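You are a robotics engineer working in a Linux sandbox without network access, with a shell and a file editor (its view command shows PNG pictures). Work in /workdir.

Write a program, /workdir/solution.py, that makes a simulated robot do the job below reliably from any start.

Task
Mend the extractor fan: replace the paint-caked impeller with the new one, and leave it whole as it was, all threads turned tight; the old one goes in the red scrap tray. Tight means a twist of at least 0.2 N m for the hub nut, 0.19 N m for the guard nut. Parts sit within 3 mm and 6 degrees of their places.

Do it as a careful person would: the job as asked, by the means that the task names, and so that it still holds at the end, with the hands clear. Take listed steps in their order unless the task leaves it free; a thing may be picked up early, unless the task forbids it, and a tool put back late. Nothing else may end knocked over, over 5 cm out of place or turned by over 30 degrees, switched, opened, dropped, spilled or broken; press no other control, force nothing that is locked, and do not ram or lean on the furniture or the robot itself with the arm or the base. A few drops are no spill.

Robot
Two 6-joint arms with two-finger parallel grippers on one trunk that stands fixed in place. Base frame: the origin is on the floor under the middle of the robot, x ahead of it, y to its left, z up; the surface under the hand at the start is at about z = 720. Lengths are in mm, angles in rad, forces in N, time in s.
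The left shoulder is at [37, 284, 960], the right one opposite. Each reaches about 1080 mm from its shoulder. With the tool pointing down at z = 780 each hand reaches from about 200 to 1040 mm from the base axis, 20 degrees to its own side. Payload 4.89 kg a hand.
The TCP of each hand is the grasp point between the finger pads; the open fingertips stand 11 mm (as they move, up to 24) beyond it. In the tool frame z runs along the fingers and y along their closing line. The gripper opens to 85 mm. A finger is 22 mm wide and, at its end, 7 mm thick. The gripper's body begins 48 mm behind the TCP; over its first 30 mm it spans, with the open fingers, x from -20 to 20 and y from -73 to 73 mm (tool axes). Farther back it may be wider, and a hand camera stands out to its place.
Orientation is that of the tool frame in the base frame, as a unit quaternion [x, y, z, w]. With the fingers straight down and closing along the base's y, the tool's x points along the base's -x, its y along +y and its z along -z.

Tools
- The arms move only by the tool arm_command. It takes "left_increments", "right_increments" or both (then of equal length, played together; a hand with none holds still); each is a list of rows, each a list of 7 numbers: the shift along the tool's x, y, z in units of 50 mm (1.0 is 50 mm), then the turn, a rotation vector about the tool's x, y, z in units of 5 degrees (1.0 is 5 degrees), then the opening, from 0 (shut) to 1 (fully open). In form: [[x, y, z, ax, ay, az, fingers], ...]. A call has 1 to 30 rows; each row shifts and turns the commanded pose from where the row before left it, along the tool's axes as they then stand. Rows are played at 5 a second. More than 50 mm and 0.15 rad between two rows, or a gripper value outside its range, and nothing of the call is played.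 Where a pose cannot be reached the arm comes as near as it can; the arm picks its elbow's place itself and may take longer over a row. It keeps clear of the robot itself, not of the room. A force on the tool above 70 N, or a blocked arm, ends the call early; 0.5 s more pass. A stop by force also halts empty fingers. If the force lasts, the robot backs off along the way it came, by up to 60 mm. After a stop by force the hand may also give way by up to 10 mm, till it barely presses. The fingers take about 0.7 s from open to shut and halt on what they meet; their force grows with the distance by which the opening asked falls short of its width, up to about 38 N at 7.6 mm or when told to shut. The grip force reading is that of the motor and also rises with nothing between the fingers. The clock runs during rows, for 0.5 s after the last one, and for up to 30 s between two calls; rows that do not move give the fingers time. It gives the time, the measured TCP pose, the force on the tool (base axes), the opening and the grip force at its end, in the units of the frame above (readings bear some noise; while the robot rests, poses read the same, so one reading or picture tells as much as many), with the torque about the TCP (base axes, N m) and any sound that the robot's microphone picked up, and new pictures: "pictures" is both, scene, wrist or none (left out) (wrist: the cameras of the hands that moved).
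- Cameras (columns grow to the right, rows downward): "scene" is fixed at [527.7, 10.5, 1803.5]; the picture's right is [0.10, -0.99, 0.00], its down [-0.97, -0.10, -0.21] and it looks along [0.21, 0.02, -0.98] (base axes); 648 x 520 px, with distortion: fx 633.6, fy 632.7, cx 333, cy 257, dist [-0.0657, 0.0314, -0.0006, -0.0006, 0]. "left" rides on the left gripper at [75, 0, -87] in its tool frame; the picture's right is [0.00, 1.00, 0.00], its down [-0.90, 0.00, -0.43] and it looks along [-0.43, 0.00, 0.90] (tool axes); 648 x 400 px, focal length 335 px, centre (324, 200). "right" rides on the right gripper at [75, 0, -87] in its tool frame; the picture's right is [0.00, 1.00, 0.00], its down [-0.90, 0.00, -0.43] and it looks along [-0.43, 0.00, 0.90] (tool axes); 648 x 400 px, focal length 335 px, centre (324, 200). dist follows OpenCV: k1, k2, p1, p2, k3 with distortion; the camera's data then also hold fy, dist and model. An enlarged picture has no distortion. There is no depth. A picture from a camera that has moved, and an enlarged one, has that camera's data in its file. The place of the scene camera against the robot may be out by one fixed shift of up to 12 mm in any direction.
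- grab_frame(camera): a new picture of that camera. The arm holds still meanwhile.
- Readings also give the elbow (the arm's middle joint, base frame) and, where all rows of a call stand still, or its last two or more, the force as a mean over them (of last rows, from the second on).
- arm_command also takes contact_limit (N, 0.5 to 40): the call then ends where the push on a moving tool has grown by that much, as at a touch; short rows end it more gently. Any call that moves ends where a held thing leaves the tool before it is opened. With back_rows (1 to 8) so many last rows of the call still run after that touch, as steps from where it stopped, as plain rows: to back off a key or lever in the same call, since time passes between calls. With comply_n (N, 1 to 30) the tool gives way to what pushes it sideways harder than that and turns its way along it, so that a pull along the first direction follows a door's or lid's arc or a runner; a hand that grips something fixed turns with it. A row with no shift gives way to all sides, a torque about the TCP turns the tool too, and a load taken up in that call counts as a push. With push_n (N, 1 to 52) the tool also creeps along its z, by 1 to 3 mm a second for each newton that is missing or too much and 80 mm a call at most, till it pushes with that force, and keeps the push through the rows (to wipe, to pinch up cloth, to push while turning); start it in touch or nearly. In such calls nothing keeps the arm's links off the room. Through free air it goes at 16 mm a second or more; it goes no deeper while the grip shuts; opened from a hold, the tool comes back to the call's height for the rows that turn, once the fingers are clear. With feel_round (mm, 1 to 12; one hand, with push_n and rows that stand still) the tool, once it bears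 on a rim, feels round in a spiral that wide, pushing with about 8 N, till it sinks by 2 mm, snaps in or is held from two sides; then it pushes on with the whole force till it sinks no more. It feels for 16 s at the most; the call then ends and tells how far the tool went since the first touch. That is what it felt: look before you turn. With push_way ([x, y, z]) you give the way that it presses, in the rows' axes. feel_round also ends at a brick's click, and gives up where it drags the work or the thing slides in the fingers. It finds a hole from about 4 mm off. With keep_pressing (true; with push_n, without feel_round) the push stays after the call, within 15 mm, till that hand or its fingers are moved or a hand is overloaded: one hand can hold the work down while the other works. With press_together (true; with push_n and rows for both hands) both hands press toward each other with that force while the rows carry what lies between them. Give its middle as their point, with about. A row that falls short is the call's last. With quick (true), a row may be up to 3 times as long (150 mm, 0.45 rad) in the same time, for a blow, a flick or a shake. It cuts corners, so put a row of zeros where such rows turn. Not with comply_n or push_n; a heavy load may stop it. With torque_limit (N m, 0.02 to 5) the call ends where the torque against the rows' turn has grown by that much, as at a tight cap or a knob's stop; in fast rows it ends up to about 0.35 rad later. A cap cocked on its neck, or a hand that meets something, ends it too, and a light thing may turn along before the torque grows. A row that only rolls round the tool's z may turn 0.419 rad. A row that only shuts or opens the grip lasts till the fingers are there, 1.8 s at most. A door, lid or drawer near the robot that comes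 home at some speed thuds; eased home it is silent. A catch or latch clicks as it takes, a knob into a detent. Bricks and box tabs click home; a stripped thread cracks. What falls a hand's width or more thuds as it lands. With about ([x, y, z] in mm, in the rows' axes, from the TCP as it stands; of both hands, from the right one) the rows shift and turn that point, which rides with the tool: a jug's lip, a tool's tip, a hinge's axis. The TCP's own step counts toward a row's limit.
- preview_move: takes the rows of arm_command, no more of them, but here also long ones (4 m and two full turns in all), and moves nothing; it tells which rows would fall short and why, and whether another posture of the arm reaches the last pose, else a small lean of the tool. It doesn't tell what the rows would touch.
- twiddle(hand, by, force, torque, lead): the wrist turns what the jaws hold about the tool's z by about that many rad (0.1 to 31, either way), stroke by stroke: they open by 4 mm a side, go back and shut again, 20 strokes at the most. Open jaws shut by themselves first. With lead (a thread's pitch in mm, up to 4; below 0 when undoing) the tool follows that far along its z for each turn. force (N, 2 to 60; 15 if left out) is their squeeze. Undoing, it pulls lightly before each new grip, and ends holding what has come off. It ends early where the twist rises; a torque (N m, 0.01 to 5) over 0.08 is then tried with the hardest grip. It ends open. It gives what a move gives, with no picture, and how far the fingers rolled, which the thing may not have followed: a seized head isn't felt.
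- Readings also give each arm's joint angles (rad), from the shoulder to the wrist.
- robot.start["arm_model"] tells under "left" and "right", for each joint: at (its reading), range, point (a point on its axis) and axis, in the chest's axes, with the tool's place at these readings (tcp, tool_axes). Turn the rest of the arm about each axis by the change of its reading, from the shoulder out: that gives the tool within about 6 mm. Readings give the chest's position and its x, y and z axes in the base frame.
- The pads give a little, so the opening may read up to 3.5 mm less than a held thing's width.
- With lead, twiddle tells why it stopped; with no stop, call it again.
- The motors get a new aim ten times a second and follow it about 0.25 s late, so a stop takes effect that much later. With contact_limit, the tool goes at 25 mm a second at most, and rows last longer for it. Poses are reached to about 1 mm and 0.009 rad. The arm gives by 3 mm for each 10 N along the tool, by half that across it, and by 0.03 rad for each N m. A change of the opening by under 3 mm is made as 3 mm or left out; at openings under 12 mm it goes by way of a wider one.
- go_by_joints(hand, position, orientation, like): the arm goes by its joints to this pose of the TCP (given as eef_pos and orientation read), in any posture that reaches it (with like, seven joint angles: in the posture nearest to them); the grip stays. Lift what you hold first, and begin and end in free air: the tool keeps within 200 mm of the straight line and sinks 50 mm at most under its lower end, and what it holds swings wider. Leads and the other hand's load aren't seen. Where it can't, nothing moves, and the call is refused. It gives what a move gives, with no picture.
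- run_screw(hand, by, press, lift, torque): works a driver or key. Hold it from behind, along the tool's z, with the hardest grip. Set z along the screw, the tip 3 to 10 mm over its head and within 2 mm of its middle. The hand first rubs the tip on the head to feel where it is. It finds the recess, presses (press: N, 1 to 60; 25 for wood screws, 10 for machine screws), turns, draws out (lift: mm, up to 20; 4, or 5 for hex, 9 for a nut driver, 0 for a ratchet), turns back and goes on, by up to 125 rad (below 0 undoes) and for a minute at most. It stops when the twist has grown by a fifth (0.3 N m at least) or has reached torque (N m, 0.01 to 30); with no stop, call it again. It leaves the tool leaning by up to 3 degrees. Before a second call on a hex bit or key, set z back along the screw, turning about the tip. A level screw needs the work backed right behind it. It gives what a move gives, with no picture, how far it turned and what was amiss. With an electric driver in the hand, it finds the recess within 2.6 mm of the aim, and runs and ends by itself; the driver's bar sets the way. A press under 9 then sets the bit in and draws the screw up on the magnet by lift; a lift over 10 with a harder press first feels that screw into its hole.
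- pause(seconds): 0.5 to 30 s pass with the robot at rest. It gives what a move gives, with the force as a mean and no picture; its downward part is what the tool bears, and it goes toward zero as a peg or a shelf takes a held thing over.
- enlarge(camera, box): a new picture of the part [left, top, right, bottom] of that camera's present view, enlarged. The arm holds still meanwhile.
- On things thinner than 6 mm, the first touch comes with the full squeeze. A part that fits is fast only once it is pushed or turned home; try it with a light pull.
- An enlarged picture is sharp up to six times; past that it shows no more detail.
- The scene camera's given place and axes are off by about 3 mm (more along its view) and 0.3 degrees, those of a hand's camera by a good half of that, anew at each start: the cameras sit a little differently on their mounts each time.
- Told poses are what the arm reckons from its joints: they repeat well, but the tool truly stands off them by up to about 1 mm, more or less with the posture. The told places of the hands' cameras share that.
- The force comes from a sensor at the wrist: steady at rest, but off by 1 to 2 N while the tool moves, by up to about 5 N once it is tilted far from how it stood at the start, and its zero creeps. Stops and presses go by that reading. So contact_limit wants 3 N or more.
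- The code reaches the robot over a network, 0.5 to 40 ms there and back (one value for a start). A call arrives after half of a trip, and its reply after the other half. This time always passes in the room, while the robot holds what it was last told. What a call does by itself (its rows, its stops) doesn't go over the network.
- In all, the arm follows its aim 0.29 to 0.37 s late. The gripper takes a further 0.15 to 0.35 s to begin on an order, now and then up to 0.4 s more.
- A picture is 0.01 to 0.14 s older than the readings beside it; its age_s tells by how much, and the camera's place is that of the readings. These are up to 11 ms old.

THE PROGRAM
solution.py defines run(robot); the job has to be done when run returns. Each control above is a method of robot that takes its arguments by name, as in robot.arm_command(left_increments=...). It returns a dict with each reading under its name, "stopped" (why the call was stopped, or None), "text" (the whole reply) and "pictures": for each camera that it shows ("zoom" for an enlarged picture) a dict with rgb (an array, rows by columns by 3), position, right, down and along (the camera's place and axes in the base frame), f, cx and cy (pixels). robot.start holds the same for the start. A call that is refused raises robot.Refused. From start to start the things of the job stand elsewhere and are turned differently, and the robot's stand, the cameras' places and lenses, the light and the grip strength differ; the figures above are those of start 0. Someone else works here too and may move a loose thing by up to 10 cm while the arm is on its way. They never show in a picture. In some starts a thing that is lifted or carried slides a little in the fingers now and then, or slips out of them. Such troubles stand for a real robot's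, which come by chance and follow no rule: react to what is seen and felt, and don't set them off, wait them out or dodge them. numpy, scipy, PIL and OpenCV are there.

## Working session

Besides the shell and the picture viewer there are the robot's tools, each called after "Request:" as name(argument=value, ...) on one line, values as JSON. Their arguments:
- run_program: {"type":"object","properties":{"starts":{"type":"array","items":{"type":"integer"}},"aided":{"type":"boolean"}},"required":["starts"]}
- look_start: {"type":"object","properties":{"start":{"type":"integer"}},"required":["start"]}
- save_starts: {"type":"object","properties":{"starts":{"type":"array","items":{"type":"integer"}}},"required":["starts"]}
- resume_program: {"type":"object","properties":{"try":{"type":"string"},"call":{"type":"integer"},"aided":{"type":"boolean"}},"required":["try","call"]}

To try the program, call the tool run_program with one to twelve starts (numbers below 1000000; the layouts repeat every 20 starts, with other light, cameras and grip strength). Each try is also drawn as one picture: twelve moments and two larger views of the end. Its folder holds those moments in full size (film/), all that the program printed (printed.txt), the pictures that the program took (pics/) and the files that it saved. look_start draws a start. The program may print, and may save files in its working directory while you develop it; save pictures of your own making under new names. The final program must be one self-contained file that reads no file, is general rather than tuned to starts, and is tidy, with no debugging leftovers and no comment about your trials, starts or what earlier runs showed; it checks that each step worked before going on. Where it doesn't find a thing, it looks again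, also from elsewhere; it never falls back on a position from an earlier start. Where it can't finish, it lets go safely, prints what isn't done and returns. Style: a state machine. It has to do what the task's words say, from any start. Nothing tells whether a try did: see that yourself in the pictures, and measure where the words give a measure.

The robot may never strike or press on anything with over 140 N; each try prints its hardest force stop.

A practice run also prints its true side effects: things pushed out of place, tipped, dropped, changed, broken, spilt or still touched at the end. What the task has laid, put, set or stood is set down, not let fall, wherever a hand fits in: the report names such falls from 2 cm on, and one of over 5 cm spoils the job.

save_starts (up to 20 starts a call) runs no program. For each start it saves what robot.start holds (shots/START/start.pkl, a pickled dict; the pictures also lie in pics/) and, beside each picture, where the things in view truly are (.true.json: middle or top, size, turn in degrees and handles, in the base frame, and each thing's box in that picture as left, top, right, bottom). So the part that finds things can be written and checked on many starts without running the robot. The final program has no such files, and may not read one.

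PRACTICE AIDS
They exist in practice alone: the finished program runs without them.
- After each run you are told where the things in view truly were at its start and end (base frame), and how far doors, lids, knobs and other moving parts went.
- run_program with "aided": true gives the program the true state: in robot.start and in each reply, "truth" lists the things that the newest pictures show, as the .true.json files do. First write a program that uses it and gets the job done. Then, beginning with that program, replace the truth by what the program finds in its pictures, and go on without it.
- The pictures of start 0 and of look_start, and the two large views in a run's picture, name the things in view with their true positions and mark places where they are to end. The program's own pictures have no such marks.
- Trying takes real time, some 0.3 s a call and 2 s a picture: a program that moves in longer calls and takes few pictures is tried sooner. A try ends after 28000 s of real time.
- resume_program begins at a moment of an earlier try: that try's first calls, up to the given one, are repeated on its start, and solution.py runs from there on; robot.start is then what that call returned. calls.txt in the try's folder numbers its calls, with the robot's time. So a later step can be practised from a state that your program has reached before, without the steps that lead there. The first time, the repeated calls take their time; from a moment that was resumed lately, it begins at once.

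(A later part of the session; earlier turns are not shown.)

Request:
run_program(starts=[88,229,236,213,289,244,262,204,221,237,228,243], aided=true)

```text
start 88: the program ran to its end; ended at 1163 s after 699 calls; force stops 0; side effects: none; picture: runs/036_start88/film.png
truly, at the start (base frame, mm): new impeller middle [719.0, 132.0, 740.0], turned -103.0 degrees; fan guard middle [825.0, -95.0, 811.0], turned -90.0 degrees; hub nut middle [825.0, -95.0, 788.0], turned -90.0 degrees; guard nut middle [825.0, -9.0, 813.0], turned -90.0 degrees; guard nut middle [825.0, -181.0, 813.0], turned -90.0 degrees; paint-caked impeller middle [825.0, -98.0, 768.0], turned -90.0 degrees; fan scrap top [903.0, 251.0, 732.0], turned -90.0 degrees; fan housing middle [825.0, -95.0, 770.0], turned -90.0 degrees; extractor fan board middle [825.0, -95.0, 724.0], turned -90.0 degrees; red scrap tray middle [903.0, 251.0, 743.0], turned -90.0 degrees
truly, at the end (base frame, mm): new impeller middle [825.0, -99.0, 768.0], turned -91.0 degrees; fan guard middle [825.0, -95.0, 811.0], turned -90.0 degrees; guard nut middle [825.0, -9.0, 813.0], turned -177.0 degrees; guard nut middle [825.0, -181.0, 813.0], turned 175.0 degrees; paint-caked impeller middle [903.0, 248.0, 744.0], turned -90.0 degrees; fan scrap top [903.0, 251.0, 732.0], turned -90.0 degrees
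The hub nut is tightened to 0.36 N m.
The first guard nut is tightened to 0.43 N m.
The second guard nut is tightened to 0.39 N m.
The fan is mended.

start 229: the program ran to its end; ended at 1142 s after 692 calls; force stops 0; side effects: none; picture: runs/036_start229/film.png
truly, at the start (base frame, mm): new impeller middle [589.0, 271.0, 737.0], turned -140.0 degrees; fan guard middle [775.0, -95.0, 811.0], turned -90.0 degrees; hub nut middle [775.0, -95.0, 788.0], turned -90.0 degrees; guard nut middle [775.0, -9.0, 813.0], turned -90.0 degrees; guard nut middle [775.0, -181.0, 813.0], turned -90.0 degrees; paint-caked impeller middle [775.0, -98.0, 768.0], turned -90.0 degrees; fan scrap top [853.0, 251.0, 732.0], turned -90.0 degrees; red scrap tray middle [853.0, 251.0, 743.0], turned -90.0 degrees; fan housing middle [775.0, -95.0, 770.0], turned -90.0 degrees; extractor fan board middle [775.0, -95.0, 724.0], turned -90.0 degrees
truly, at the end (base frame, mm): new impeller middle [771.0, -96.0, 768.0], turned -162.0 degrees; fan guard middle [775.0, -95.0, 811.0], turned -90.0 degrees; guard nut middle [775.0, -9.0, 813.0], turned 180.0 degrees; guard nut middle [775.0, -181.0, 813.0], turned 180.0 degrees; paint-caked impeller middle [855.0, 249.0, 744.0], turned -90.0 degrees; fan scrap top [853.0, 251.0, 732.0], turned -90.0 degrees; red scrap tray middle [853.0, 251.0, 743.0], turned -90.0 degrees
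The hub nut is tightened to 0.36 N m.
The first guard nut is tightened to 0.44 N m.
The second guard nut is tightened to 0.34 N m.
The fan is mended.

start 236: the program ran to its end; ended at 1158 s after 726 calls; force stops 0; side effects: none; picture: runs/036_start236/film.png
truly, at the start (base frame, mm): new impeller middle [722.0, 247.0, 740.0], turned -17.0 degrees; fan guard middle [825.0, -145.0, 811.0], turned -90.0 degrees; hub nut middle [825.0, -145.0, 788.0], turned -90.0 degrees; guard nut middle [825.0, -59.0, 813.0], turned -90.0 degrees; guard nut middle [825.0, -231.0, 813.0], turned -90.0 degrees; paint-caked impeller middle [825.0, -148.0, 768.0], turned -90.0 degrees; fan scrap top [903.0, 201.0, 732.0], turned -90.0 degrees; fan housing middle [825.0, -145.0, 770.0], turned -90.0 degrees; extractor fan board middle [825.0, -145.0, 724.0], turned -90.0 degrees
truly, at the end (base frame, mm): new impeller middle [828.0, -146.0, 768.0], turned -19.0 degrees; fan guard middle [825.0, -145.0, 811.0], turned -90.0 degrees; hub nut middle [825.0, -145.0, 788.0], turned 178.0 degrees; guard nut middle [825.0, -59.0, 813.0], turned 167.0 degrees; guard nut middle [825.0, -231.0, 813.0], turned 172.0 degrees; paint-caked impeller middle [904.0, 198.0, 744.0], turned -90.0 degrees; fan scrap top [903.0, 201.0, 732.0], turned -90.0 degrees
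The hub nut is tightened to 0.44 N m.
While trying to put on the guard: the guard slid in the fingers.
The first guard nut is tightened to 0.35 N m.
The second guard nut is tightened to 0.41 N m.
The fan is mended.

start 213: the program ran to its end; ended at 1157 s after 734 calls; force stops 0; side effects: none; picture: runs/036_start213/film.png
truly, at the start (base frame, mm): new impeller middle [689.0, 272.0, 740.0], turned -13.0 degrees; fan guard middle [825.0, -145.0, 811.0], turned -90.0 degrees; hub nut middle [825.0, -145.0, 788.0], turned -90.0 degrees; guard nut middle [825.0, -59.0, 813.0], turned -90.0 degrees; guard nut middle [825.0, -231.0, 813.0], turned -90.0 degrees; paint-caked impeller middle [825.0, -148.0, 768.0], turned -90.0 degrees; fan scrap top [903.0, 201.0, 732.0], turned -90.0 degrees; fan housing middle [825.0, -145.0, 770.0], turned -90.0 degrees; extractor fan board middle [825.0, -145.0, 724.0], turned -90.0 degrees
truly, at the end (base frame, mm): new impeller middle [828.0, -146.0, 768.0], turned -22.0 degrees; fan guard middle [825.0, -145.0, 811.0], turned -90.0 degrees; hub nut middle [825.0, -145.0, 788.0], turned 178.0 degrees; guard nut middle [825.0, -59.0, 813.0], turned 179.0 degrees; guard nut middle [825.0, -231.0, 813.0], turned 171.0 degrees; paint-caked impeller middle [903.0, 197.0, 744.0], turned -90.0 degrees; fan scrap top [903.0, 201.0, 732.0], turned -90.0 degrees
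While trying to take off the guard: the guard slipped out of the fingers.
The hub nut is tightened to 0.39 N m.
The first guard nut is tightened to 0.39 N m.
The second guard nut is tightened to 0.36 N m.
The fan is mended.

start 289: the program ran to its end; ended at 1173 s after 735 calls; force stops 0; side effects: none; picture: runs/036_start289/film.png
truly, at the start (base frame, mm): new impeller middle [589.0, 271.0, 737.0], turned -140.0 degrees; fan guard middle [775.0, -95.0, 811.0], turned -90.0 degrees; hub nut middle [775.0, -95.0, 788.0], turned -90.0 degrees; guard nut middle [775.0, -9.0, 813.0], turned -90.0 degrees; guard nut middle [775.0, -181.0, 813.0], turned -90.0 degrees; paint-caked impeller middle [775.0, -98.0, 768.0], turned -90.0 degrees; fan scrap top [853.0, 251.0, 732.0], turned -90.0 degrees; red scrap tray middle [853.0, 251.0, 743.0], turned -90.0 degrees; fan housing middle [775.0, -95.0, 770.0], turned -90.0 degrees; extractor fan board middle [775.0, -95.0, 724.0], turned -90.0 degrees
truly, at the end (base frame, mm): new impeller middle [771.0, -96.0, 768.0], turned -162.0 degrees; fan guard middle [775.0, -95.0, 811.0], turned -91.0 degrees; guard nut middle [775.0, -9.0, 813.0], turned 70.0 degrees; guard nut middle [775.0, -181.0, 813.0], turned 174.0 degrees; paint-caked impeller middle [852.0, 246.0, 744.0], turned -89.0 degrees; fan scrap top [853.0, 251.0, 732.0], turned -90.0 degrees; red scrap tray middle [853.0, 251.0, 743.0], turned -90.0 degrees
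While trying to take off the first guard nut: the first guard nut slipped out of the fingers.
The hub nut is tightened to 0.38 N m.
The first guard nut is tightened to 0.36 N m.
The second guard nut is tightened to 0.36 N m.
The fan is mended.

start 244: the program ran to its end; ended at 1145 s after 701 calls; force stops 0; side effects: none; picture: runs/036_start244/film.png
truly, at the start (base frame, mm): new impeller middle [632.0, 289.0, 740.0], turned -125.0 degrees; fan guard middle [775.0, -145.0, 811.0], turned -90.0 degrees; hub nut middle [775.0, -145.0, 788.0], turned -90.0 degrees; guard nut middle [775.0, -59.0, 813.0], turned -90.0 degrees; guard nut middle [775.0, -231.0, 813.0], turned -90.0 degrees; paint-caked impeller middle [775.0, -148.0, 768.0], turned -90.0 degrees; fan scrap top [853.0, 201.0, 732.0], turned -90.0 degrees; red scrap tray middle [853.0, 201.0, 743.0], turned -90.0 degrees; fan housing middle [775.0, -145.0, 770.0], turned -90.0 degrees; extractor fan board middle [775.0, -145.0, 724.0], turned -90.0 degrees; leaflet middle [1082.0, -218.0, 853.0], turned -88.0 degrees
truly, at the end (base frame, mm): new impeller middle [775.0, -148.0, 768.0], turned -90.0 degrees; fan guard middle [774.0, -144.0, 811.0], turned -90.0 degrees; guard nut middle [775.0, -59.0, 813.0], turned 178.0 degrees; guard nut middle [775.0, -231.0, 813.0], turned 176.0 degrees; paint-caked impeller middle [853.0, 198.0, 744.0], turned -90.0 degrees; fan scrap top [853.0, 201.0, 732.0], turned -90.0 degrees; red scrap tray middle [853.0, 201.0, 743.0], turned -90.0 degrees
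The hub nut is tightened to 0.39 N m.
The first guard nut is tightened to 0.43 N m.
The second guard nut is tightened to 0.34 N m.
The fan is mended.

start 262: the program ran to its end; ended at 1161 s after 735 calls; force stops 0; side effects: none; picture: runs/036_start262/film.png
truly, at the start (base frame, mm): new impeller middle [699.0, 166.0, 740.0], turned -53.0 degrees; fan guard middle [825.0, -95.0, 811.0], turned -90.0 degrees; hub nut middle [825.0, -95.0, 788.0], turned -90.0 degrees; guard nut middle [825.0, -9.0, 813.0], turned -90.0 degrees; guard nut middle [825.0, -181.0, 813.0], turned -90.0 degrees; paint-caked impeller middle [825.0, -98.0, 768.0], turned -90.0 degrees; fan scrap top [903.0, 251.0, 732.0], turned -90.0 degrees; fan housing middle [825.0, -95.0, 770.0], turned -90.0 degrees; extractor fan board middle [825.0, -95.0, 724.0], turned -90.0 degrees; red scrap tray middle [903.0, 251.0, 743.0], turned -90.0 degrees
truly, at the end (base frame, mm): new impeller middle [828.0, -97.0, 768.0], turned -18.0 degrees; fan guard middle [825.0, -95.0, 811.0], turned -90.0 degrees; hub nut middle [825.0, -95.0, 788.0], turned 164.0 degrees; guard nut middle [825.0, -9.0, 813.0], turned 177.0 degrees; guard nut middle [825.0, -181.0, 813.0], turned -178.0 degrees; paint-caked impeller middle [902.0, 248.0, 744.0], turned -78.0 degrees; fan scrap top [903.0, 251.0, 732.0], turned -90.0 degrees
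While trying to take off the hub nut: the hub nut slipped out of the fingers.
The hub nut is tightened to 0.35 N m.
The first guard nut is tightened to 0.40 N m.
The second guard nut is tightened to 0.34 N m.
The fan is mended.

start 204: the program ran to its end; ended at 1136 s after 704 calls; force stops 0; side effects: none; picture: runs/036_start204/film.png
truly, at the start (base frame, mm): new impeller middle [632.0, 289.0, 740.0], turned -125.0 degrees; fan guard middle [775.0, -145.0, 811.0], turned -90.0 degrees; hub nut middle [775.0, -145.0, 788.0], turned -90.0 degrees; guard nut middle [775.0, -59.0, 813.0], turned -90.0 degrees; guard nut middle [775.0, -231.0, 813.0], turned -90.0 degrees; paint-caked impeller middle [775.0, -148.0, 768.0], turned -90.0 degrees; fan scrap top [853.0, 201.0, 732.0], turned -90.0 degrees; fan housing middle [775.0, -145.0, 770.0], turned -90.0 degrees; red scrap tray middle [853.0, 201.0, 743.0], turned -90.0 degrees; extractor fan board middle [775.0, -145.0, 724.0], turned -90.0 degrees
truly, at the end (base frame, mm): new impeller middle [774.0, -148.0, 768.0], turned -90.0 degrees; fan guard middle [775.0, -144.0, 811.0], turned -90.0 degrees; hub nut middle [775.0, -145.0, 788.0], turned -179.0 degrees; guard nut middle [775.0, -59.0, 813.0], turned -178.0 degrees; guard nut middle [775.0, -231.0, 813.0], turned 171.0 degrees; paint-caked impeller middle [853.0, 197.0, 744.0], turned -89.0 degrees; fan scrap top [853.0, 201.0, 732.0], turned -90.0 degrees; red scrap tray middle [853.0, 201.0, 743.0], turned -90.0 degrees
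The hub nut is tightened to 0.39 N m.
The first guard nut is tightened to 0.39 N m.
The second guard nut is tightened to 0.40 N m.
The fan is mended.

start 221: the program ran to its end; ended at 1215 s after 771 calls; force stops 0; side effects: none; picture: runs/036_start221/film.png
truly, at the start (base frame, mm): new impeller middle [708.0, 250.0, 740.0], turned -173.0 degrees; fan guard middle [825.0, -45.0, 811.0], turned -90.0 degrees; hub nut middle [825.0, -45.0, 788.0], turned -90.0 degrees; guard nut middle [825.0, 41.0, 813.0], turned -90.0 degrees; guard nut middle [825.0, -131.0, 813.0], turned -90.0 degrees; paint-caked impeller middle [825.0, -48.0, 768.0], turned -90.0 degrees; fan scrap top [903.0, 301.0, 732.0], turned -90.0 degrees; red scrap tray middle [903.0, 301.0, 743.0], turned -90.0 degrees
truly, at the end (base frame, mm): new impeller middle [822.0, -46.0, 768.0], turned -162.0 degrees; fan guard middle [825.0, -45.0, 811.0], turned -90.0 degrees; hub nut middle [825.0, -45.0, 788.0], turned -172.0 degrees; guard nut middle [825.0, 41.0, 813.0], turned 119.0 degrees; guard nut middle [825.0, -131.0, 813.0], turned -152.0 degrees; paint-caked impeller middle [903.0, 298.0, 744.0], turned -90.0 degrees; fan scrap top [903.0, 301.0, 732.0], turned -90.0 degrees
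The hub nut is tightened to 0.39 N m.
While trying to tighten the first guard nut: the first guard nut does not catch its thread.
The first guard nut is tightened to 0.37 N m.
The second guard nut is tightened to 0.35 N m.
The fan is mended.

start 237: the program ran to its end; ended at 1127 s after 699 calls; force stops 0; side effects: none; picture: runs/036_start237/film.png
truly, at the start (base frame, mm): new impeller middle [695.0, 90.0, 740.0], turned 159.0 degrees; fan guard middle [825.0, -195.0, 811.0], turned -90.0 degrees; hub nut middle [825.0, -195.0, 788.0], turned -90.0 degrees; guard nut middle [825.0, -109.0, 813.0], turned -90.0 degrees; guard nut middle [825.0, -281.0, 813.0], turned -90.0 degrees; paint-caked impeller middle [825.0, -198.0, 768.0], turned -90.0 degrees; fan scrap top [903.0, 151.0, 732.0], turned -90.0 degrees; red scrap tray middle [903.0, 151.0, 743.0], turned -90.0 degrees; fan housing middle [825.0, -195.0, 770.0], turned -90.0 degrees
truly, at the end (base frame, mm): new impeller middle [823.0, -192.0, 768.0], turned 126.0 degrees; fan guard middle [825.0, -195.0, 811.0], turned -90.0 degrees; hub nut middle [825.0, -195.0, 788.0], turned 173.0 degrees; guard nut middle [825.0, -109.0, 813.0], turned 167.0 degrees; guard nut middle [825.0, -281.0, 813.0], turned 168.0 degrees; paint-caked impeller middle [902.0, 147.0, 744.0], turned -89.0 degrees; fan scrap top [903.0, 151.0, 732.0], turned -90.0 degrees
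The hub nut is tightened to 0.40 N m.
The first guard nut is tightened to 0.35 N m.
The second guard nut is tightened to 0.38 N m.
The fan is mended.

start 228: the program ran to its end; ended at 1280 s after 820 calls; force stops 0; side effects: none; picture: runs/036_start228/film.png
truly, at the start (base frame, mm): new impeller middle [719.0, 132.0, 740.0], turned -103.0 degrees; fan guard middle [825.0, -95.0, 811.0], turned -90.0 degrees; hub nut middle [825.0, -95.0, 788.0], turned -90.0 degrees; guard nut middle [825.0, -9.0, 813.0], turned -90.0 degrees; guard nut middle [825.0, -181.0, 813.0], turned -90.0 degrees; paint-caked impeller middle [825.0, -98.0, 768.0], turned -90.0 degrees; fan scrap top [903.0, 251.0, 732.0], turned -90.0 degrees; fan housing middle [825.0, -95.0, 770.0], turned -90.0 degrees; extractor fan board middle [825.0, -95.0, 724.0], turned -90.0 degrees
truly, at the end (base frame, mm): new impeller middle [822.0, -99.0, 768.0], turned -90.0 degrees; fan guard middle [822.0, -96.0, 811.0], turned -90.0 degrees; hub nut middle [822.0, -96.0, 788.0], turned -173.0 degrees; guard nut middle [822.0, -10.0, 813.0], turned -178.0 degrees; guard nut middle [822.0, -182.0, 813.0], turned 113.0 degrees; paint-caked impeller middle [903.0, 248.0, 744.0], turned -90.0 degrees; fan scrap top [903.0, 251.0, 732.0], turned -90.0 degrees
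While trying to take off the second guard nut: the second guard nut slipped out of the fingers.
While trying to take off the second guard nut: the fingers did not get round the second guard nut.
The hub nut is tightened to 0.36 N m.
While trying to put on the guard: the guard slid in the fingers.
The first guard nut is tightened to 0.38 N m.
While trying to tighten the second guard nut: the second guard nut slipped out of the fingers.
The second guard nut is tightened to 0.34 N m.
The fan is mended.

start 243: the program ran to its end; ended at 1423 s after 876 calls; force stops 0; side effects: none; picture: runs/036_start243/film.png
truly, at the start (base frame, mm): new impeller middle [647.0, 290.0, 738.0], turned 66.0 degrees; fan guard middle [825.0, -45.0, 811.0], turned -90.0 degrees; hub nut middle [825.0, -45.0, 788.0], turned -90.0 degrees; guard nut middle [825.0, 41.0, 813.0], turned -90.0 degrees; guard nut middle [825.0, -131.0, 813.0], turned -90.0 degrees; paint-caked impeller middle [825.0, -48.0, 768.0], turned -90.0 degrees; fan scrap top [903.0, 301.0, 732.0], turned -90.0 degrees; red scrap tray middle [903.0, 301.0, 743.0], turned -90.0 degrees; fan housing middle [825.0, -45.0, 770.0], turned -90.0 degrees; extractor fan board middle [825.0, -45.0, 724.0], turned -90.0 degrees
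truly, at the end (base frame, mm): new impeller middle [827.0, -42.0, 768.0], turned 54.0 degrees; fan guard middle [825.0, -45.0, 811.0], turned -90.0 degrees; hub nut middle [825.0, -45.0, 788.0], turned -101.0 degrees; guard nut middle [825.0, 41.0, 813.0], turned -174.0 degrees; guard nut middle [825.0, -131.0, 813.0], turned 176.0 degrees; paint-caked impeller middle [904.0, 297.0, 744.0], turned -89.0 degrees; fan scrap top [903.0, 301.0, 732.0], turned -90.0 degrees
While trying to tighten the hub nut: the hub nut slipped out of the fingers.
While trying to tighten the hub nut: the hub nut slipped out of the fingers.
The hub nut is tightened to 0.34 N m.
While trying to put on the guard: the guard slid in the fingers.
While trying to tighten the first guard nut: the fingers did not get round the first guard nut.
The first guard nut is tightened to 0.41 N m.
The second guard nut is tightened to 0.40 N m.
The fan is mended.
```

```bash
cd /workdir; awk '/STATE tighten the first guard/{p++} p==1' runs/036_start221/log.txt | grep -v search | cut -c1-175 | head -120; grep CALIB runs/036_start221/log.txt
```

```text
== STATE tighten the first guard nut call 520 real 814
  #521 r travel<visit_housing       t=836.5 n3 [824.  -45.5 892.4] e [-1.  -0.2 -0.1] [-0.5  0.2 -0.1] F [0.2, -0.1, 0.4] Tz -0.01 gap 60.7 j6 17 
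      fit follow_housing<visit_housing BASE_PLATE v [76] [824.72 -45.39 727.52   0.   -90.1 ] d [-0.33 -0.08 -0.  ] stray 0.50 share 1.00
  #524 r open<measure               t=838.8 n1 [824.1 -45.5 892.5] e [0.1 0.  0.1] [0.  0.  0.5] F [0.5, 0.0, 0.2] Tz -0.01 gap 45.6 j6 17 
  #525 r travel<measure             t=842.4 n15 [ 556.2 -285.8  803.4] e [ 2.1 -1.1 -0.4] [0.4 0.2 0.4] F [0.2, 0.1, 0.2] Tz 0.01 gap 45.6 j6 -81 
  #528 r measure<pick               t=846.4 n11 [ 554.1 -284.7  803.5] e [-0.   0.  -0.3] [-0.1 -0.3 -0. ] F [0.7, -0.1, 0.3] Tz 0.01 gap 45.6 j6 0 
      fit identify<measure GUARD_NUT[0] v [77, 78] [ 553.88 -284.11  719.56    1.41  135.12] d [-0.37  0.12  0.69] stray 0.85 share 0.92
      fit identify<measure GUARD_NUT[1] v [77, 78] [ 553.65 -284.42  724.74    1.52  135.07] d [-0.61  0.01  2.7 ] stray 2.77 share 0.47
      fit identify<measure GUARD_NUT[2] v [77, 78] [ 553.69 -283.59  718.02    3.56 -167.4 ] d [-0.14  0.76 -1.56] stray 2.59 share 0.58
  #531 r grip<pick                  t=851.4 n14 [ 554.  -284.1  749.8] e [0.1 0.  0.2] [-0.2 -0.3  0.1] F [0.7, 0.0, 0.6] Tz 0.0 gap 45.6 j6 0 
      fit grip<pick GUARD_NUT[0] v [79] [ 553.97 -284.5   719.54    0.05  135.12] d [ 0.09 -0.39 -0.02] stray 0.40 share 0.92
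  #534 r open<shut_on               t=853.9 n1 [ 554.  -284.1  750. ] e [0.1 0.  0.4] [-0.2 -0.3  0.1] F [0.7, 0.2, 0.8] Tz 0.0 gap 24.7 j6 0 
            T guard nut0 (554.0, -284.0, 728.0, 163.0, 0)
  #535 r open<regrip                t=855.1 n1 [ 554.  -284.1  750. ] e [0. 0. 0.] [ 0.  -0.  -0.5] F [0.5, 0.0, 0.6] Tz 0.01 gap 39.6 j6 1 
  #536 r regrip<grip                t=856.0 n1 [ 553.9 -284.3  749.2] e [-0.1 -0.2 -0.4] [ 0.2  0.2 -0.5] F [0.6, -0.1, 0.4] Tz 0.02 gap 39.6 j6 1 
  #537 r regrip<grip                t=857.4 n4 [ 553.8 -284.3  749.1] e [-0.2 -0.2 -0.5] [-0.3  0.3 -0.1] F [0.3, -0.4, 0.2] Tz 0.01 gap 39.6 j6 -90 
  #538 r open<shut_on               t=858.6 n1 [ 553.9 -284.4  749.2] e [-0.1 -0.3 -0.4] [ 0.2  0.4 -0.2] F [0.5, 0.0, 0.6] Tz 0.02 gap 24.7 j6 -90 
      fit grip<pick GUARD_NUT[0] v [80] [ 553.99 -284.17  719.54    0.05   -0.  ] d [-0.01 -0.07 -0.02] stray 0.08 share 0.98
  #541 r is_fast<unscrew            t=862.2 n9 [ 553.7 -284.1  757.2] e [-0.2  0.3  0. ] [-0.  0. -0.] F [0.3, -0.1, -0.2] Tz 0.0 gap 24.0 j6 -90 
            T guard nut0 (553.0, -284.0, 736.0, 156.0, 0)
  #542 r lift<bring_to_seat         t=863.2 n2 [ 553.5 -284.   767.5] e [-0.4  0.4  0.3] [-0.  0. -0.] F [0.4, -0.3, -0.2] Tz 0.0 gap 24.0 j6 -90 
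            T guard nut0 (553.0, -284.0, 747.0, 156.0, 0)
  #543 r travel<bring_to_seat       t=867.7 n19 [824.6  41.6 860.3] e [-0.4  0.6  0.1] [ 0.1 -0.3  0. ] F [0.1, -0.7, 0.1] Tz 0.01 gap 24.0 j6 23 
            T guard nut0 (824.0, 42.0, 839.0, 66.0, 0)
      fit follow_housing<bring_to_seat BASE_PLATE v [81] [824.65 -45.84 727.52   0.   -90.21] d [-0.4  -0.52  0.  ] stray 1.08 share 1.00
      fit bring_to_seat<start_thread GUARD_NUT[0] v [82] [824.92  41.44 831.04   0.28 -89.92] d [-0.06 -0.02  0.  ] stray 0.06 share 1.00
  #548 r roll_to<start_thread       t=872.1 n8 [824.4  41.5 860.5] e [-0.2 -0.1  0.2] [-0.2  0.2 -0.1] F [0.3, -0.4, -0.5] Tz 0.02 gap 24.0 j6 -157 
            T guard nut0 (825.0, 42.0, 846.0, -113.0, 1)
  #549 r settle<line_up             t=873.1 n2 [825.1  40.3 843.9] e [ 0.  -0.4 -0.3] [-0.1 -0.1 -0.2] F [0.5, -0.1, -0.1] Tz 0.02 gap 24.0 j6 -157 
            T guard nut0 (825.0, 41.0, 830.0, -113.0, 1)
  #550 r settle<line_up             t=874.2 n2 [825.3  40.8 844.7] e [0.2 0.1 0.5] [-0.1  0.3  0.3] F [0.7, -0.7, 0.5] Tz 0.03 gap 24.0 j6 -158 
            T guard nut0 (825.0, 41.0, 831.0, -112.0, 1)
  #551 r settle<line_up             t=875.2 n2 [825.1  40.6 845. ] e [ 0.  -0.1  0.8] [-0.1 -0.  -0.1] F [0.6, 0.0, -0.2] Tz 0.02 gap 24.0 j6 -157 
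            T guard nut0 (825.0, 41.0, 831.0, -113.0, 1)
  #552 r settle<line_up             t=876.0 n1 [825.   40.7 844.6] e [-0.1  0.   0.4] [-0.1 -0.1 -0.2] F [0.5, -0.1, -0.2] Tz 0.0 gap 24.0 j6 -157 
  #553 r start_thread<put_on_nut    t=877.7 n5 [824.9  40.5 837. ] e [-0.2 -0.2 -0.2] [-0.1 -0.1 -0.2] F [0.1, -0.1, 0.0] Tz 0.01 gap 24.0 j6 -157 
            T guard nut0 (825.0, 41.0, 823.0, -113.0, 1)
  #554 r start_thread<put_on_nut    t=878.5 n1 [824.8  40.3 859.6] e [-0.3 -0.4 -0.6] [-0.1 -0.  -0.2] F [0.2, 0.1, -0.6] Tz 0.01 gap 24.0 j6 -157 
            T guard nut0 (825.0, 41.0, 845.0, -113.0, 1)
  #555 r roll_to<start_thread       t=879.4 n1 [824.9  40.3 859.8] e [-0.2 -0.4 -0.4] [-0.1 -0.   0.2] F [0.5, -0.2, -0.2] Tz 0.01 gap 24.0 j6 -158 
            T guard nut0 (825.0, 41.0, 846.0, -112.0, 1)
  #556 r settle<line_up             t=880.4 n2 [826.4  40.7 844.3] e [0.1 0.  0.1] [-0.1 -0.1  0.2] F [0.0, -0.2, 0.2] Tz 0.02 gap 24.0 j6 -158 
            T guard nut0 (827.0, 41.0, 830.0, -112.0, 1)
  #557 r settle<line_up             t=881.5 n2 [826.4  40.8 844.5] e [0.1 0.1 0.3] [-0.1 -0.   0.2] F [0.2, -0.6, 0.3] Tz 0.01 gap 24.0 j6 -158 
  #558 r settle<line_up             t=882.5 n2 [826.4  40.8 844.3] e [0.1 0.1 0.1] [-0.1 -0.  -0.2] F [0.3, -0.1, 0.2] Tz 0.02 gap 24.0 j6 -158 
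            T guard nut0 (827.0, 41.0, 830.0, -113.0, 1)
  #559 r settle<line_up             t=883.3 n1 [826.3  40.8 844.2] e [0.  0.1 0. ] [-0.1 -0.  -0.4] F [0.4, 0.2, 0.3] Tz 0.03 gap 24.0 j6 -157 
  #560 r start_thread<put_on_nut    t=885.0 n5 [826.1  40.7 836.8] e [-0.2  0.  -0.4] [-0.1 -0.  -0.4] F [0.2, -0.4, 0.8] Tz 0.02 gap 24.0 j6 -157 
            T guard nut0 (826.0, 41.0, 823.0, -113.0, 1)
  #561 r start_thread<put_on_nut    t=885.8 n1 [826.4  40.8 859.9] e [ 0.1  0.1 -0.3] [-0.1 -0.  -0.4] F [0.7, -0.1, -0.2] Tz 0.02 gap 24.0 j6 -157 
            T guard nut0 (827.0, 41.0, 846.0, -113.0, 1)
  #562 r roll_to<start_thread       t=886.6 n1 [826.2  40.9 860.2] e [-0.1  0.2  0. ] [-0.1 -0.   0.1] F [0.6, 0.3, -0.1] Tz 0.01 gap 24.0 j6 -158 
            T guard nut0 (826.0, 41.0, 846.0, -112.0, 1)
  #563 r settle<line_up             t=887.7 n2 [823.5  41.1 844.1] e [-0.4  0.4 -0.1] [-0.1  0.1  0.1] F [0.0, 0.0, 0.2] Tz 0.02 gap 24.0 j6 -158 
            T guard nut0 (824.0, 41.0, 830.0, -112.0, 1)
  #564 r settle<line_up             t=888.7 n2 [823.7  40.6 844.2] e [-0.2 -0.1  0. ] [-0.1 -0.   0.1] F [0.4, 0.0, 0.2] Tz 0.01 gap 24.0 j6 -158 
  #565 r settle<line_up             t=889.8 n2 [824.   40.7 843.7] e [ 0.1  0.  -0.5] [-0.1 -0.   0.1] F [0.4, -0.5, 0.0] Tz 0.01 gap 24.0 j6 -158 
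  #566 r settle<line_up             t=890.6 n1 [824.   40.8 843.8] e [ 0.1  0.1 -0.4] [-0.1 -0.   0.1] F [0.4, -0.3, -0.2] Tz 0.01 gap 24.0 j6 -158 
  #567 r start_thread<put_on_nut    t=892.2 n5 [824.1  40.6 837.1] e [ 0.2 -0.1 -0.1] [-0.1 -0.   0.1] F [0.4, -0.2, 0.4] Tz 0.02 gap 24.0 j6 -158 
            T guard nut0 (824.0, 41.0, 823.0, -112.0, 1)
  #568 r start_thread<put_on_nut    t=893.1 n1 [823.8  40.5 859.7] e [-0.1 -0.2 -0.5] [-0.1  0.1  0.1] F [0.1, -0.5, -0.3] Tz -0.01 gap 24.0 j6 -158 
            T guard nut0 (824.0, 41.0, 846.0, -112.0, 1)
  #569 r roll_to<start_thread       t=893.9 n1 [823.8  40.5 860. ] e [-0.1 -0.2 -0.2] [-0.1  0.1 -0.2] F [0.4, -0.4, -0.2] Tz 0.01 gap 24.0 j6 -157 
            T guard nut0 (824.0, 41.0, 846.0, -113.0, 1)
  #570 r settle<line_up             t=895.0 n2 [825.5  41.8 844.4] e [ 0.4 -0.1  0.2] [-0.1  0.  -0.2] F [-0.1, 0.1, 0.2] Tz 0.01 gap 24.0 j6 -157 
            T guard nut0 (826.0, 42.0, 830.0, -113.0, 1)
  #571 r settle<line_up             t=896.0 n2 [825.5  42.  844.3] e [0.4 0.1 0.1] [-0.1  0.  -0.2] F [0.2, -0.2, 0.7] Tz 0.02 gap 24.0 j6 -157 
  #572 r settle<line_up             t=897.0 n2 [825.1  42.  844.3] e [0.  0.1 0.1] [ 0.3  0.2 -0.2] F [0.8, -0.3, 0.4] Tz 0.02 gap 24.0 j6 -157 
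            T guard nut0 (825.0, 42.0, 830.0, -113.0, 1)
  #573 r settle<line_up             t=897.9 n1 [825.1  41.9 844.4] e [0.  0.  0.2] [ 0.3  0.2 -0.2] F [0.8, -0.5, 0.4] Tz 0.02 gap 24.0 j6 -157 
  #574 r start_thread<put_on_nut    t=899.5 n5 [825.2  42.  836.9] e [ 0.1  0.1 -0.3] [ 0.3  0.2 -0.2] F [0.1, -0.6, 0.1] Tz 0.01 gap 24.0 j6 -157 
            T guard nut0 (825.0, 42.0, 823.0, -113.0, 1)
  #575 r start_thread<put_on_nut    t=900.4 n1 [825.   41.9 859.6] e [-0.1  0.  -0.6] [ 0.3  0.2 -0.2] F [0.6, -0.3, -0.4] Tz -0.01 gap 24.0 j6 -157 
            T guard nut0 (825.0, 42.0, 846.0, -113.0, 1)
  #576 r roll_to<start_thread       t=901.2 n1 [825.   41.9 859.6] e [-0.1  0.  -0.6] [ 0.3  0.2 -0.3] F [0.5, -0.1, 0.0] Tz -0.01 gap 24.0 j6 -157 
  #577 r settle<line_up             t=902.2 n2 [825.2  40.  844.2] e [0.1 0.5 0. ] [ 0.3  0.2 -0.3] F [0.1, 0.2, 0.3] Tz 0.0 gap 24.0 j6 -158 
            T guard nut0 (825.0, 40.0, 830.0, -113.0, 1)
  #578 r settle<line_up             t=903.3 n2 [824.7  39.1 844.3] e [-0.4 -0.4  0.1] [-0.1  0.1  0.3] F [0.6, -0.1, 0.5] Tz 0.01 gap 24.0 j6 -158 
            T guard nut0 (825.0, 39.0, 830.0, -112.0, 1)
  #579 r settle<line_up             t=904.3 n2 [825.1  39.2 844.2] e [ 0.  -0.3  0. ] [-0.1  0.1  0.3] F [0.2, -0.3, 0.7] Tz 0.01 gap 24.0 j6 -158 
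  #580 r settle<line_up             t=905.2 n1 [825.2  39.3 844.3] e [ 0.1 -0.2  0.1] [-0.1  0.1  0.3] F [0.2, -0.1, 0.5] Tz 0.0 gap 24.0 j6 -158 
  #581 r start_thread<put_on_nut    t=906.8 n5 [825.3  39.1 837.1] e [ 0.2 -0.4 -0.1] [-0.1  0.1  0.3] F [0.3, -0.3, 0.5] Tz 0.02 gap 24.0 j6 -158 
            T guard nut0 (825.0, 39.0, 823.0, -112.0, 1)
  #582 r start_thread<put_on_nut    t=907.7 n1 [825.1  39.1 859.9] e [ 0.  -0.4 -0.3] [-0.1 -0.  -0.3] F [0.4, -0.7, -0.1] Tz 0.0 gap 24.0 j6 -158 
            T guard nut0 (825.0, 39.0, 846.0, -113.0, 1)
  #583 r roll_to<start_thread       t=908.6 n1 [824.9  39.1 860. ] e [-0.2 -0.4 -0.2] [ 0.  -0.1 -0.3] F [0.3, -0.8, 0.2] Tz 0.0 gap 24.0 j6 -157 
  #584 r settle<line_up             t=909.6 n2 [825.   40.  843.4] e [-0.1 -0.7 -0.8] [-0.1 -0.1 -0.3] F [0.5, -0.5, 0.2] Tz 0.01 gap 24.0 j6 -157 
            T guard nut0 (825.0, 40.0, 829.0, -113.0, 1)
  #585 r settle<line_up             t=910.7 n2 [824.8  40.9 844.8] e [-0.3  0.2  0.6] [ 0.  -0.1  0.2] F [0.2, 0.1, 0.0] Tz 0.01 gap 24.0 j6 -158 
            T guard nut0 (825.0, 41.0, 831.0, -112.0, 1)
  #586 r settle<line_up             t=911.7 n2 [824.8  41.  844.4] e [-0.3  0.3  0.2] [-0.1 -0.   0.2] F [0.4, -0.2, 0.5] Tz 0.03 gap 24.0 j6 -158 
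            T guard nut0 (825.0, 41.0, 830.0, -112.0, 1)
  #587 r settle<line_up             t=912.5 n1 [824.9  41.  844.6] e [-0.2  0.3  0.4] [ 0.  -0.1  0.2] F [0.3, -0.2, 0.4] Tz 0.03 gap 24.0 j6 -158 
  #588 r start_thread<put_on_nut    t=914.2 n5 [825.   40.9 837.3] e [-0.1  0.2  0.1] [ 0.  -0.1  0.2] F [0.4, -0.3, 0.3] Tz 0.02 gap 24.0 j6 -158 
            T guard nut0 (825.0, 41.0, 823.0, -112.0, 1)
  #589 r start_thread<put_on_nut    t=915.0 n1 [824.9  41.  859.9] e [-0.2  0.3 -0.3] [-0.1 -0.   0.2] F [0.3, 0.2, 0.0] Tz 0.01 gap 24.0 j6 -158 
            T guard nut0 (825.0, 41.0, 846.0, -112.0, 1)
!! SETBACK tighten the first guard nut : Setback('the first guard nut does not catch its thread')
  #590 r is_fast<recover            t=917.5 n9 [825.1  41.  867.9] e [ 0.   0.3 -0.3] [-0.1 -0.1  0.2] F [0.1, -0.2, -0.4] Tz 0.0 gap 24.0 j6 -158 
            T guard nut0 (825.0, 41.0, 854.0, -112.0, 1)
  #591 r lift<put_aside             t=918.5 n2 [824.9  40.9 872.6] e [-0.2  0.2 -0.6] [-0.1 -0.   0.2] F [0.1, -0.4, 0.2] Tz 0.0 gap 24.0 j6 -158 
            T guard nut0 (825.0, 41.0, 859.0, -112.0, 1)
  #592 r travel<put_aside           t=919.5 n2 [825.   40.9 872.5] e [-0.1  0.2 -0.7] [-0.1 -0.1  0.2] F [0.2, -0.6, 0.3] Tz 0.0 gap 24.0 j6 -158 
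            T guard nut0 (825.0, 41.0, 858.0, -112.0, 1)
  #593 r roll_to<travel             t=921.6 n7 [825.1  40.9 873. ] e [ 0.   0.2 -0.2] [ 0.2 -0.2  0.1] F [0.5, -0.5, 0.6] Tz 0.01 gap 24.0 j6 0 
            T guard nut0 (825.0, 41.0, 859.0, 90.0, 1)
  #594 r travel<put_aside           t=926.0 n19 [ 555.2 -285.5  765.6] e [ 0.2 -0.2 -1.6] [ 0.2 -0.1  0.2] F [0.7, -0.2, 0.1] Tz 0.0 gap 24.0 j6 -0 
            T guard nut0 (555.0, -285.0, 751.0, 68.0, 1)
  #595 r lower<put_aside            t=928.9 n11 [ 555.4 -285.2  746.4] e [0.2 0.3 1.2] [ 0. -0.  0.] F [1.0, -0.1, 0.4] Tz 0.01 gap 24.0 j6 -0 
            T guard nut0 (555.0, -285.0, 732.0, 68.0, 1)
  #596 r open<release               t=930.3 n1 [ 555.4 -285.2  746.4] e [0.2 0.3 1.2] [ 0. -0.  0.] F [0.8, -0.6, 0.6] Tz 0.01 gap 44.9 j6 -0 
            T guard nut0 (555.0, -285.0, 728.0, 68.0, 0)
  #597 r release<put_aside          t=931.1 n1 [ 555.4 -285.2  775.8] e [0.3 0.4 0.6] [ 0. -0.  0.] F [0.4, -0.4, -0.3] Tz 0.0 gap 44.9 j6 -0 
      CALIB [ 1.17 -1.14  0.95] [0.13 0.14 0.29] [825.05 -45.32 727.52   0.   -90.01] share 0.76
      CALIB [ 1.1  -1.82  0.85] [ 0.03 -0.12  0.03] [825.04 -45.37 727.52   0.   -90.01] share 0.77
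```

```bash
cd /workdir; grep -nE "SETBACK|T fan housing|STATE" runs/036_start228/log.txt | cut -c1-150
```

```text
7:            T fan housing (825.0, -95.0, 770.0, -90.0, 0)
9:== STATE draw back the left arm call 0 real 0
11:== STATE find the fan call 1 real 2
43:== STATE find the new impeller call 25 real 32
64:== STATE take off the first guard nut call 44 real 52
151:== STATE take off the second guard nut call 118 real 205
229:!! SETBACK take off the second guard nut : Setback('the second guard nut slipped out of the fingers')
232:== STATE take off the second guard nut call 190 real 353
249:!! SETBACK take off the second guard nut : Setback('the fingers did not get round the second guard nut')
252:== STATE take off the second guard nut call 205 real 369
286:== STATE take off the guard call 231 real 404
308:== STATE take off the hub nut call 252 real 436
393:== STATE take off the old impeller call 325 real 576
414:== STATE put the old impeller in the scrap tray call 346 real 605
456:== STATE fetch the new impeller call 379 real 644
475:== STATE put on the new impeller call 396 real 664
511:== STATE tighten the hub nut call 433 real 702
560:            T fan housing (822.0, -96.0, 770.0, -90.0, 0)
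587:            T fan housing (822.0, -95.0, 770.0, -90.0, 0)
662:== STATE put on the guard call 539 real 883
682:!! SETBACK put on the guard : Setback('the guard slid in the fingers')
693:== STATE put on the guard call 567 real 915
728:== STATE tighten the first guard nut call 602 real 947
846:== STATE tighten the second guard nut call 695 real 1084
875:!! SETBACK tighten the second guard nut : Setback('the second guard nut slipped out of the fingers')
878:== STATE tighten the second guard nut call 720 real 1105
952:            T fan housing (822.0, -96.0, 770.0, -90.0, 0)
1022:== STATE take the hands away call 819 real 1252
```

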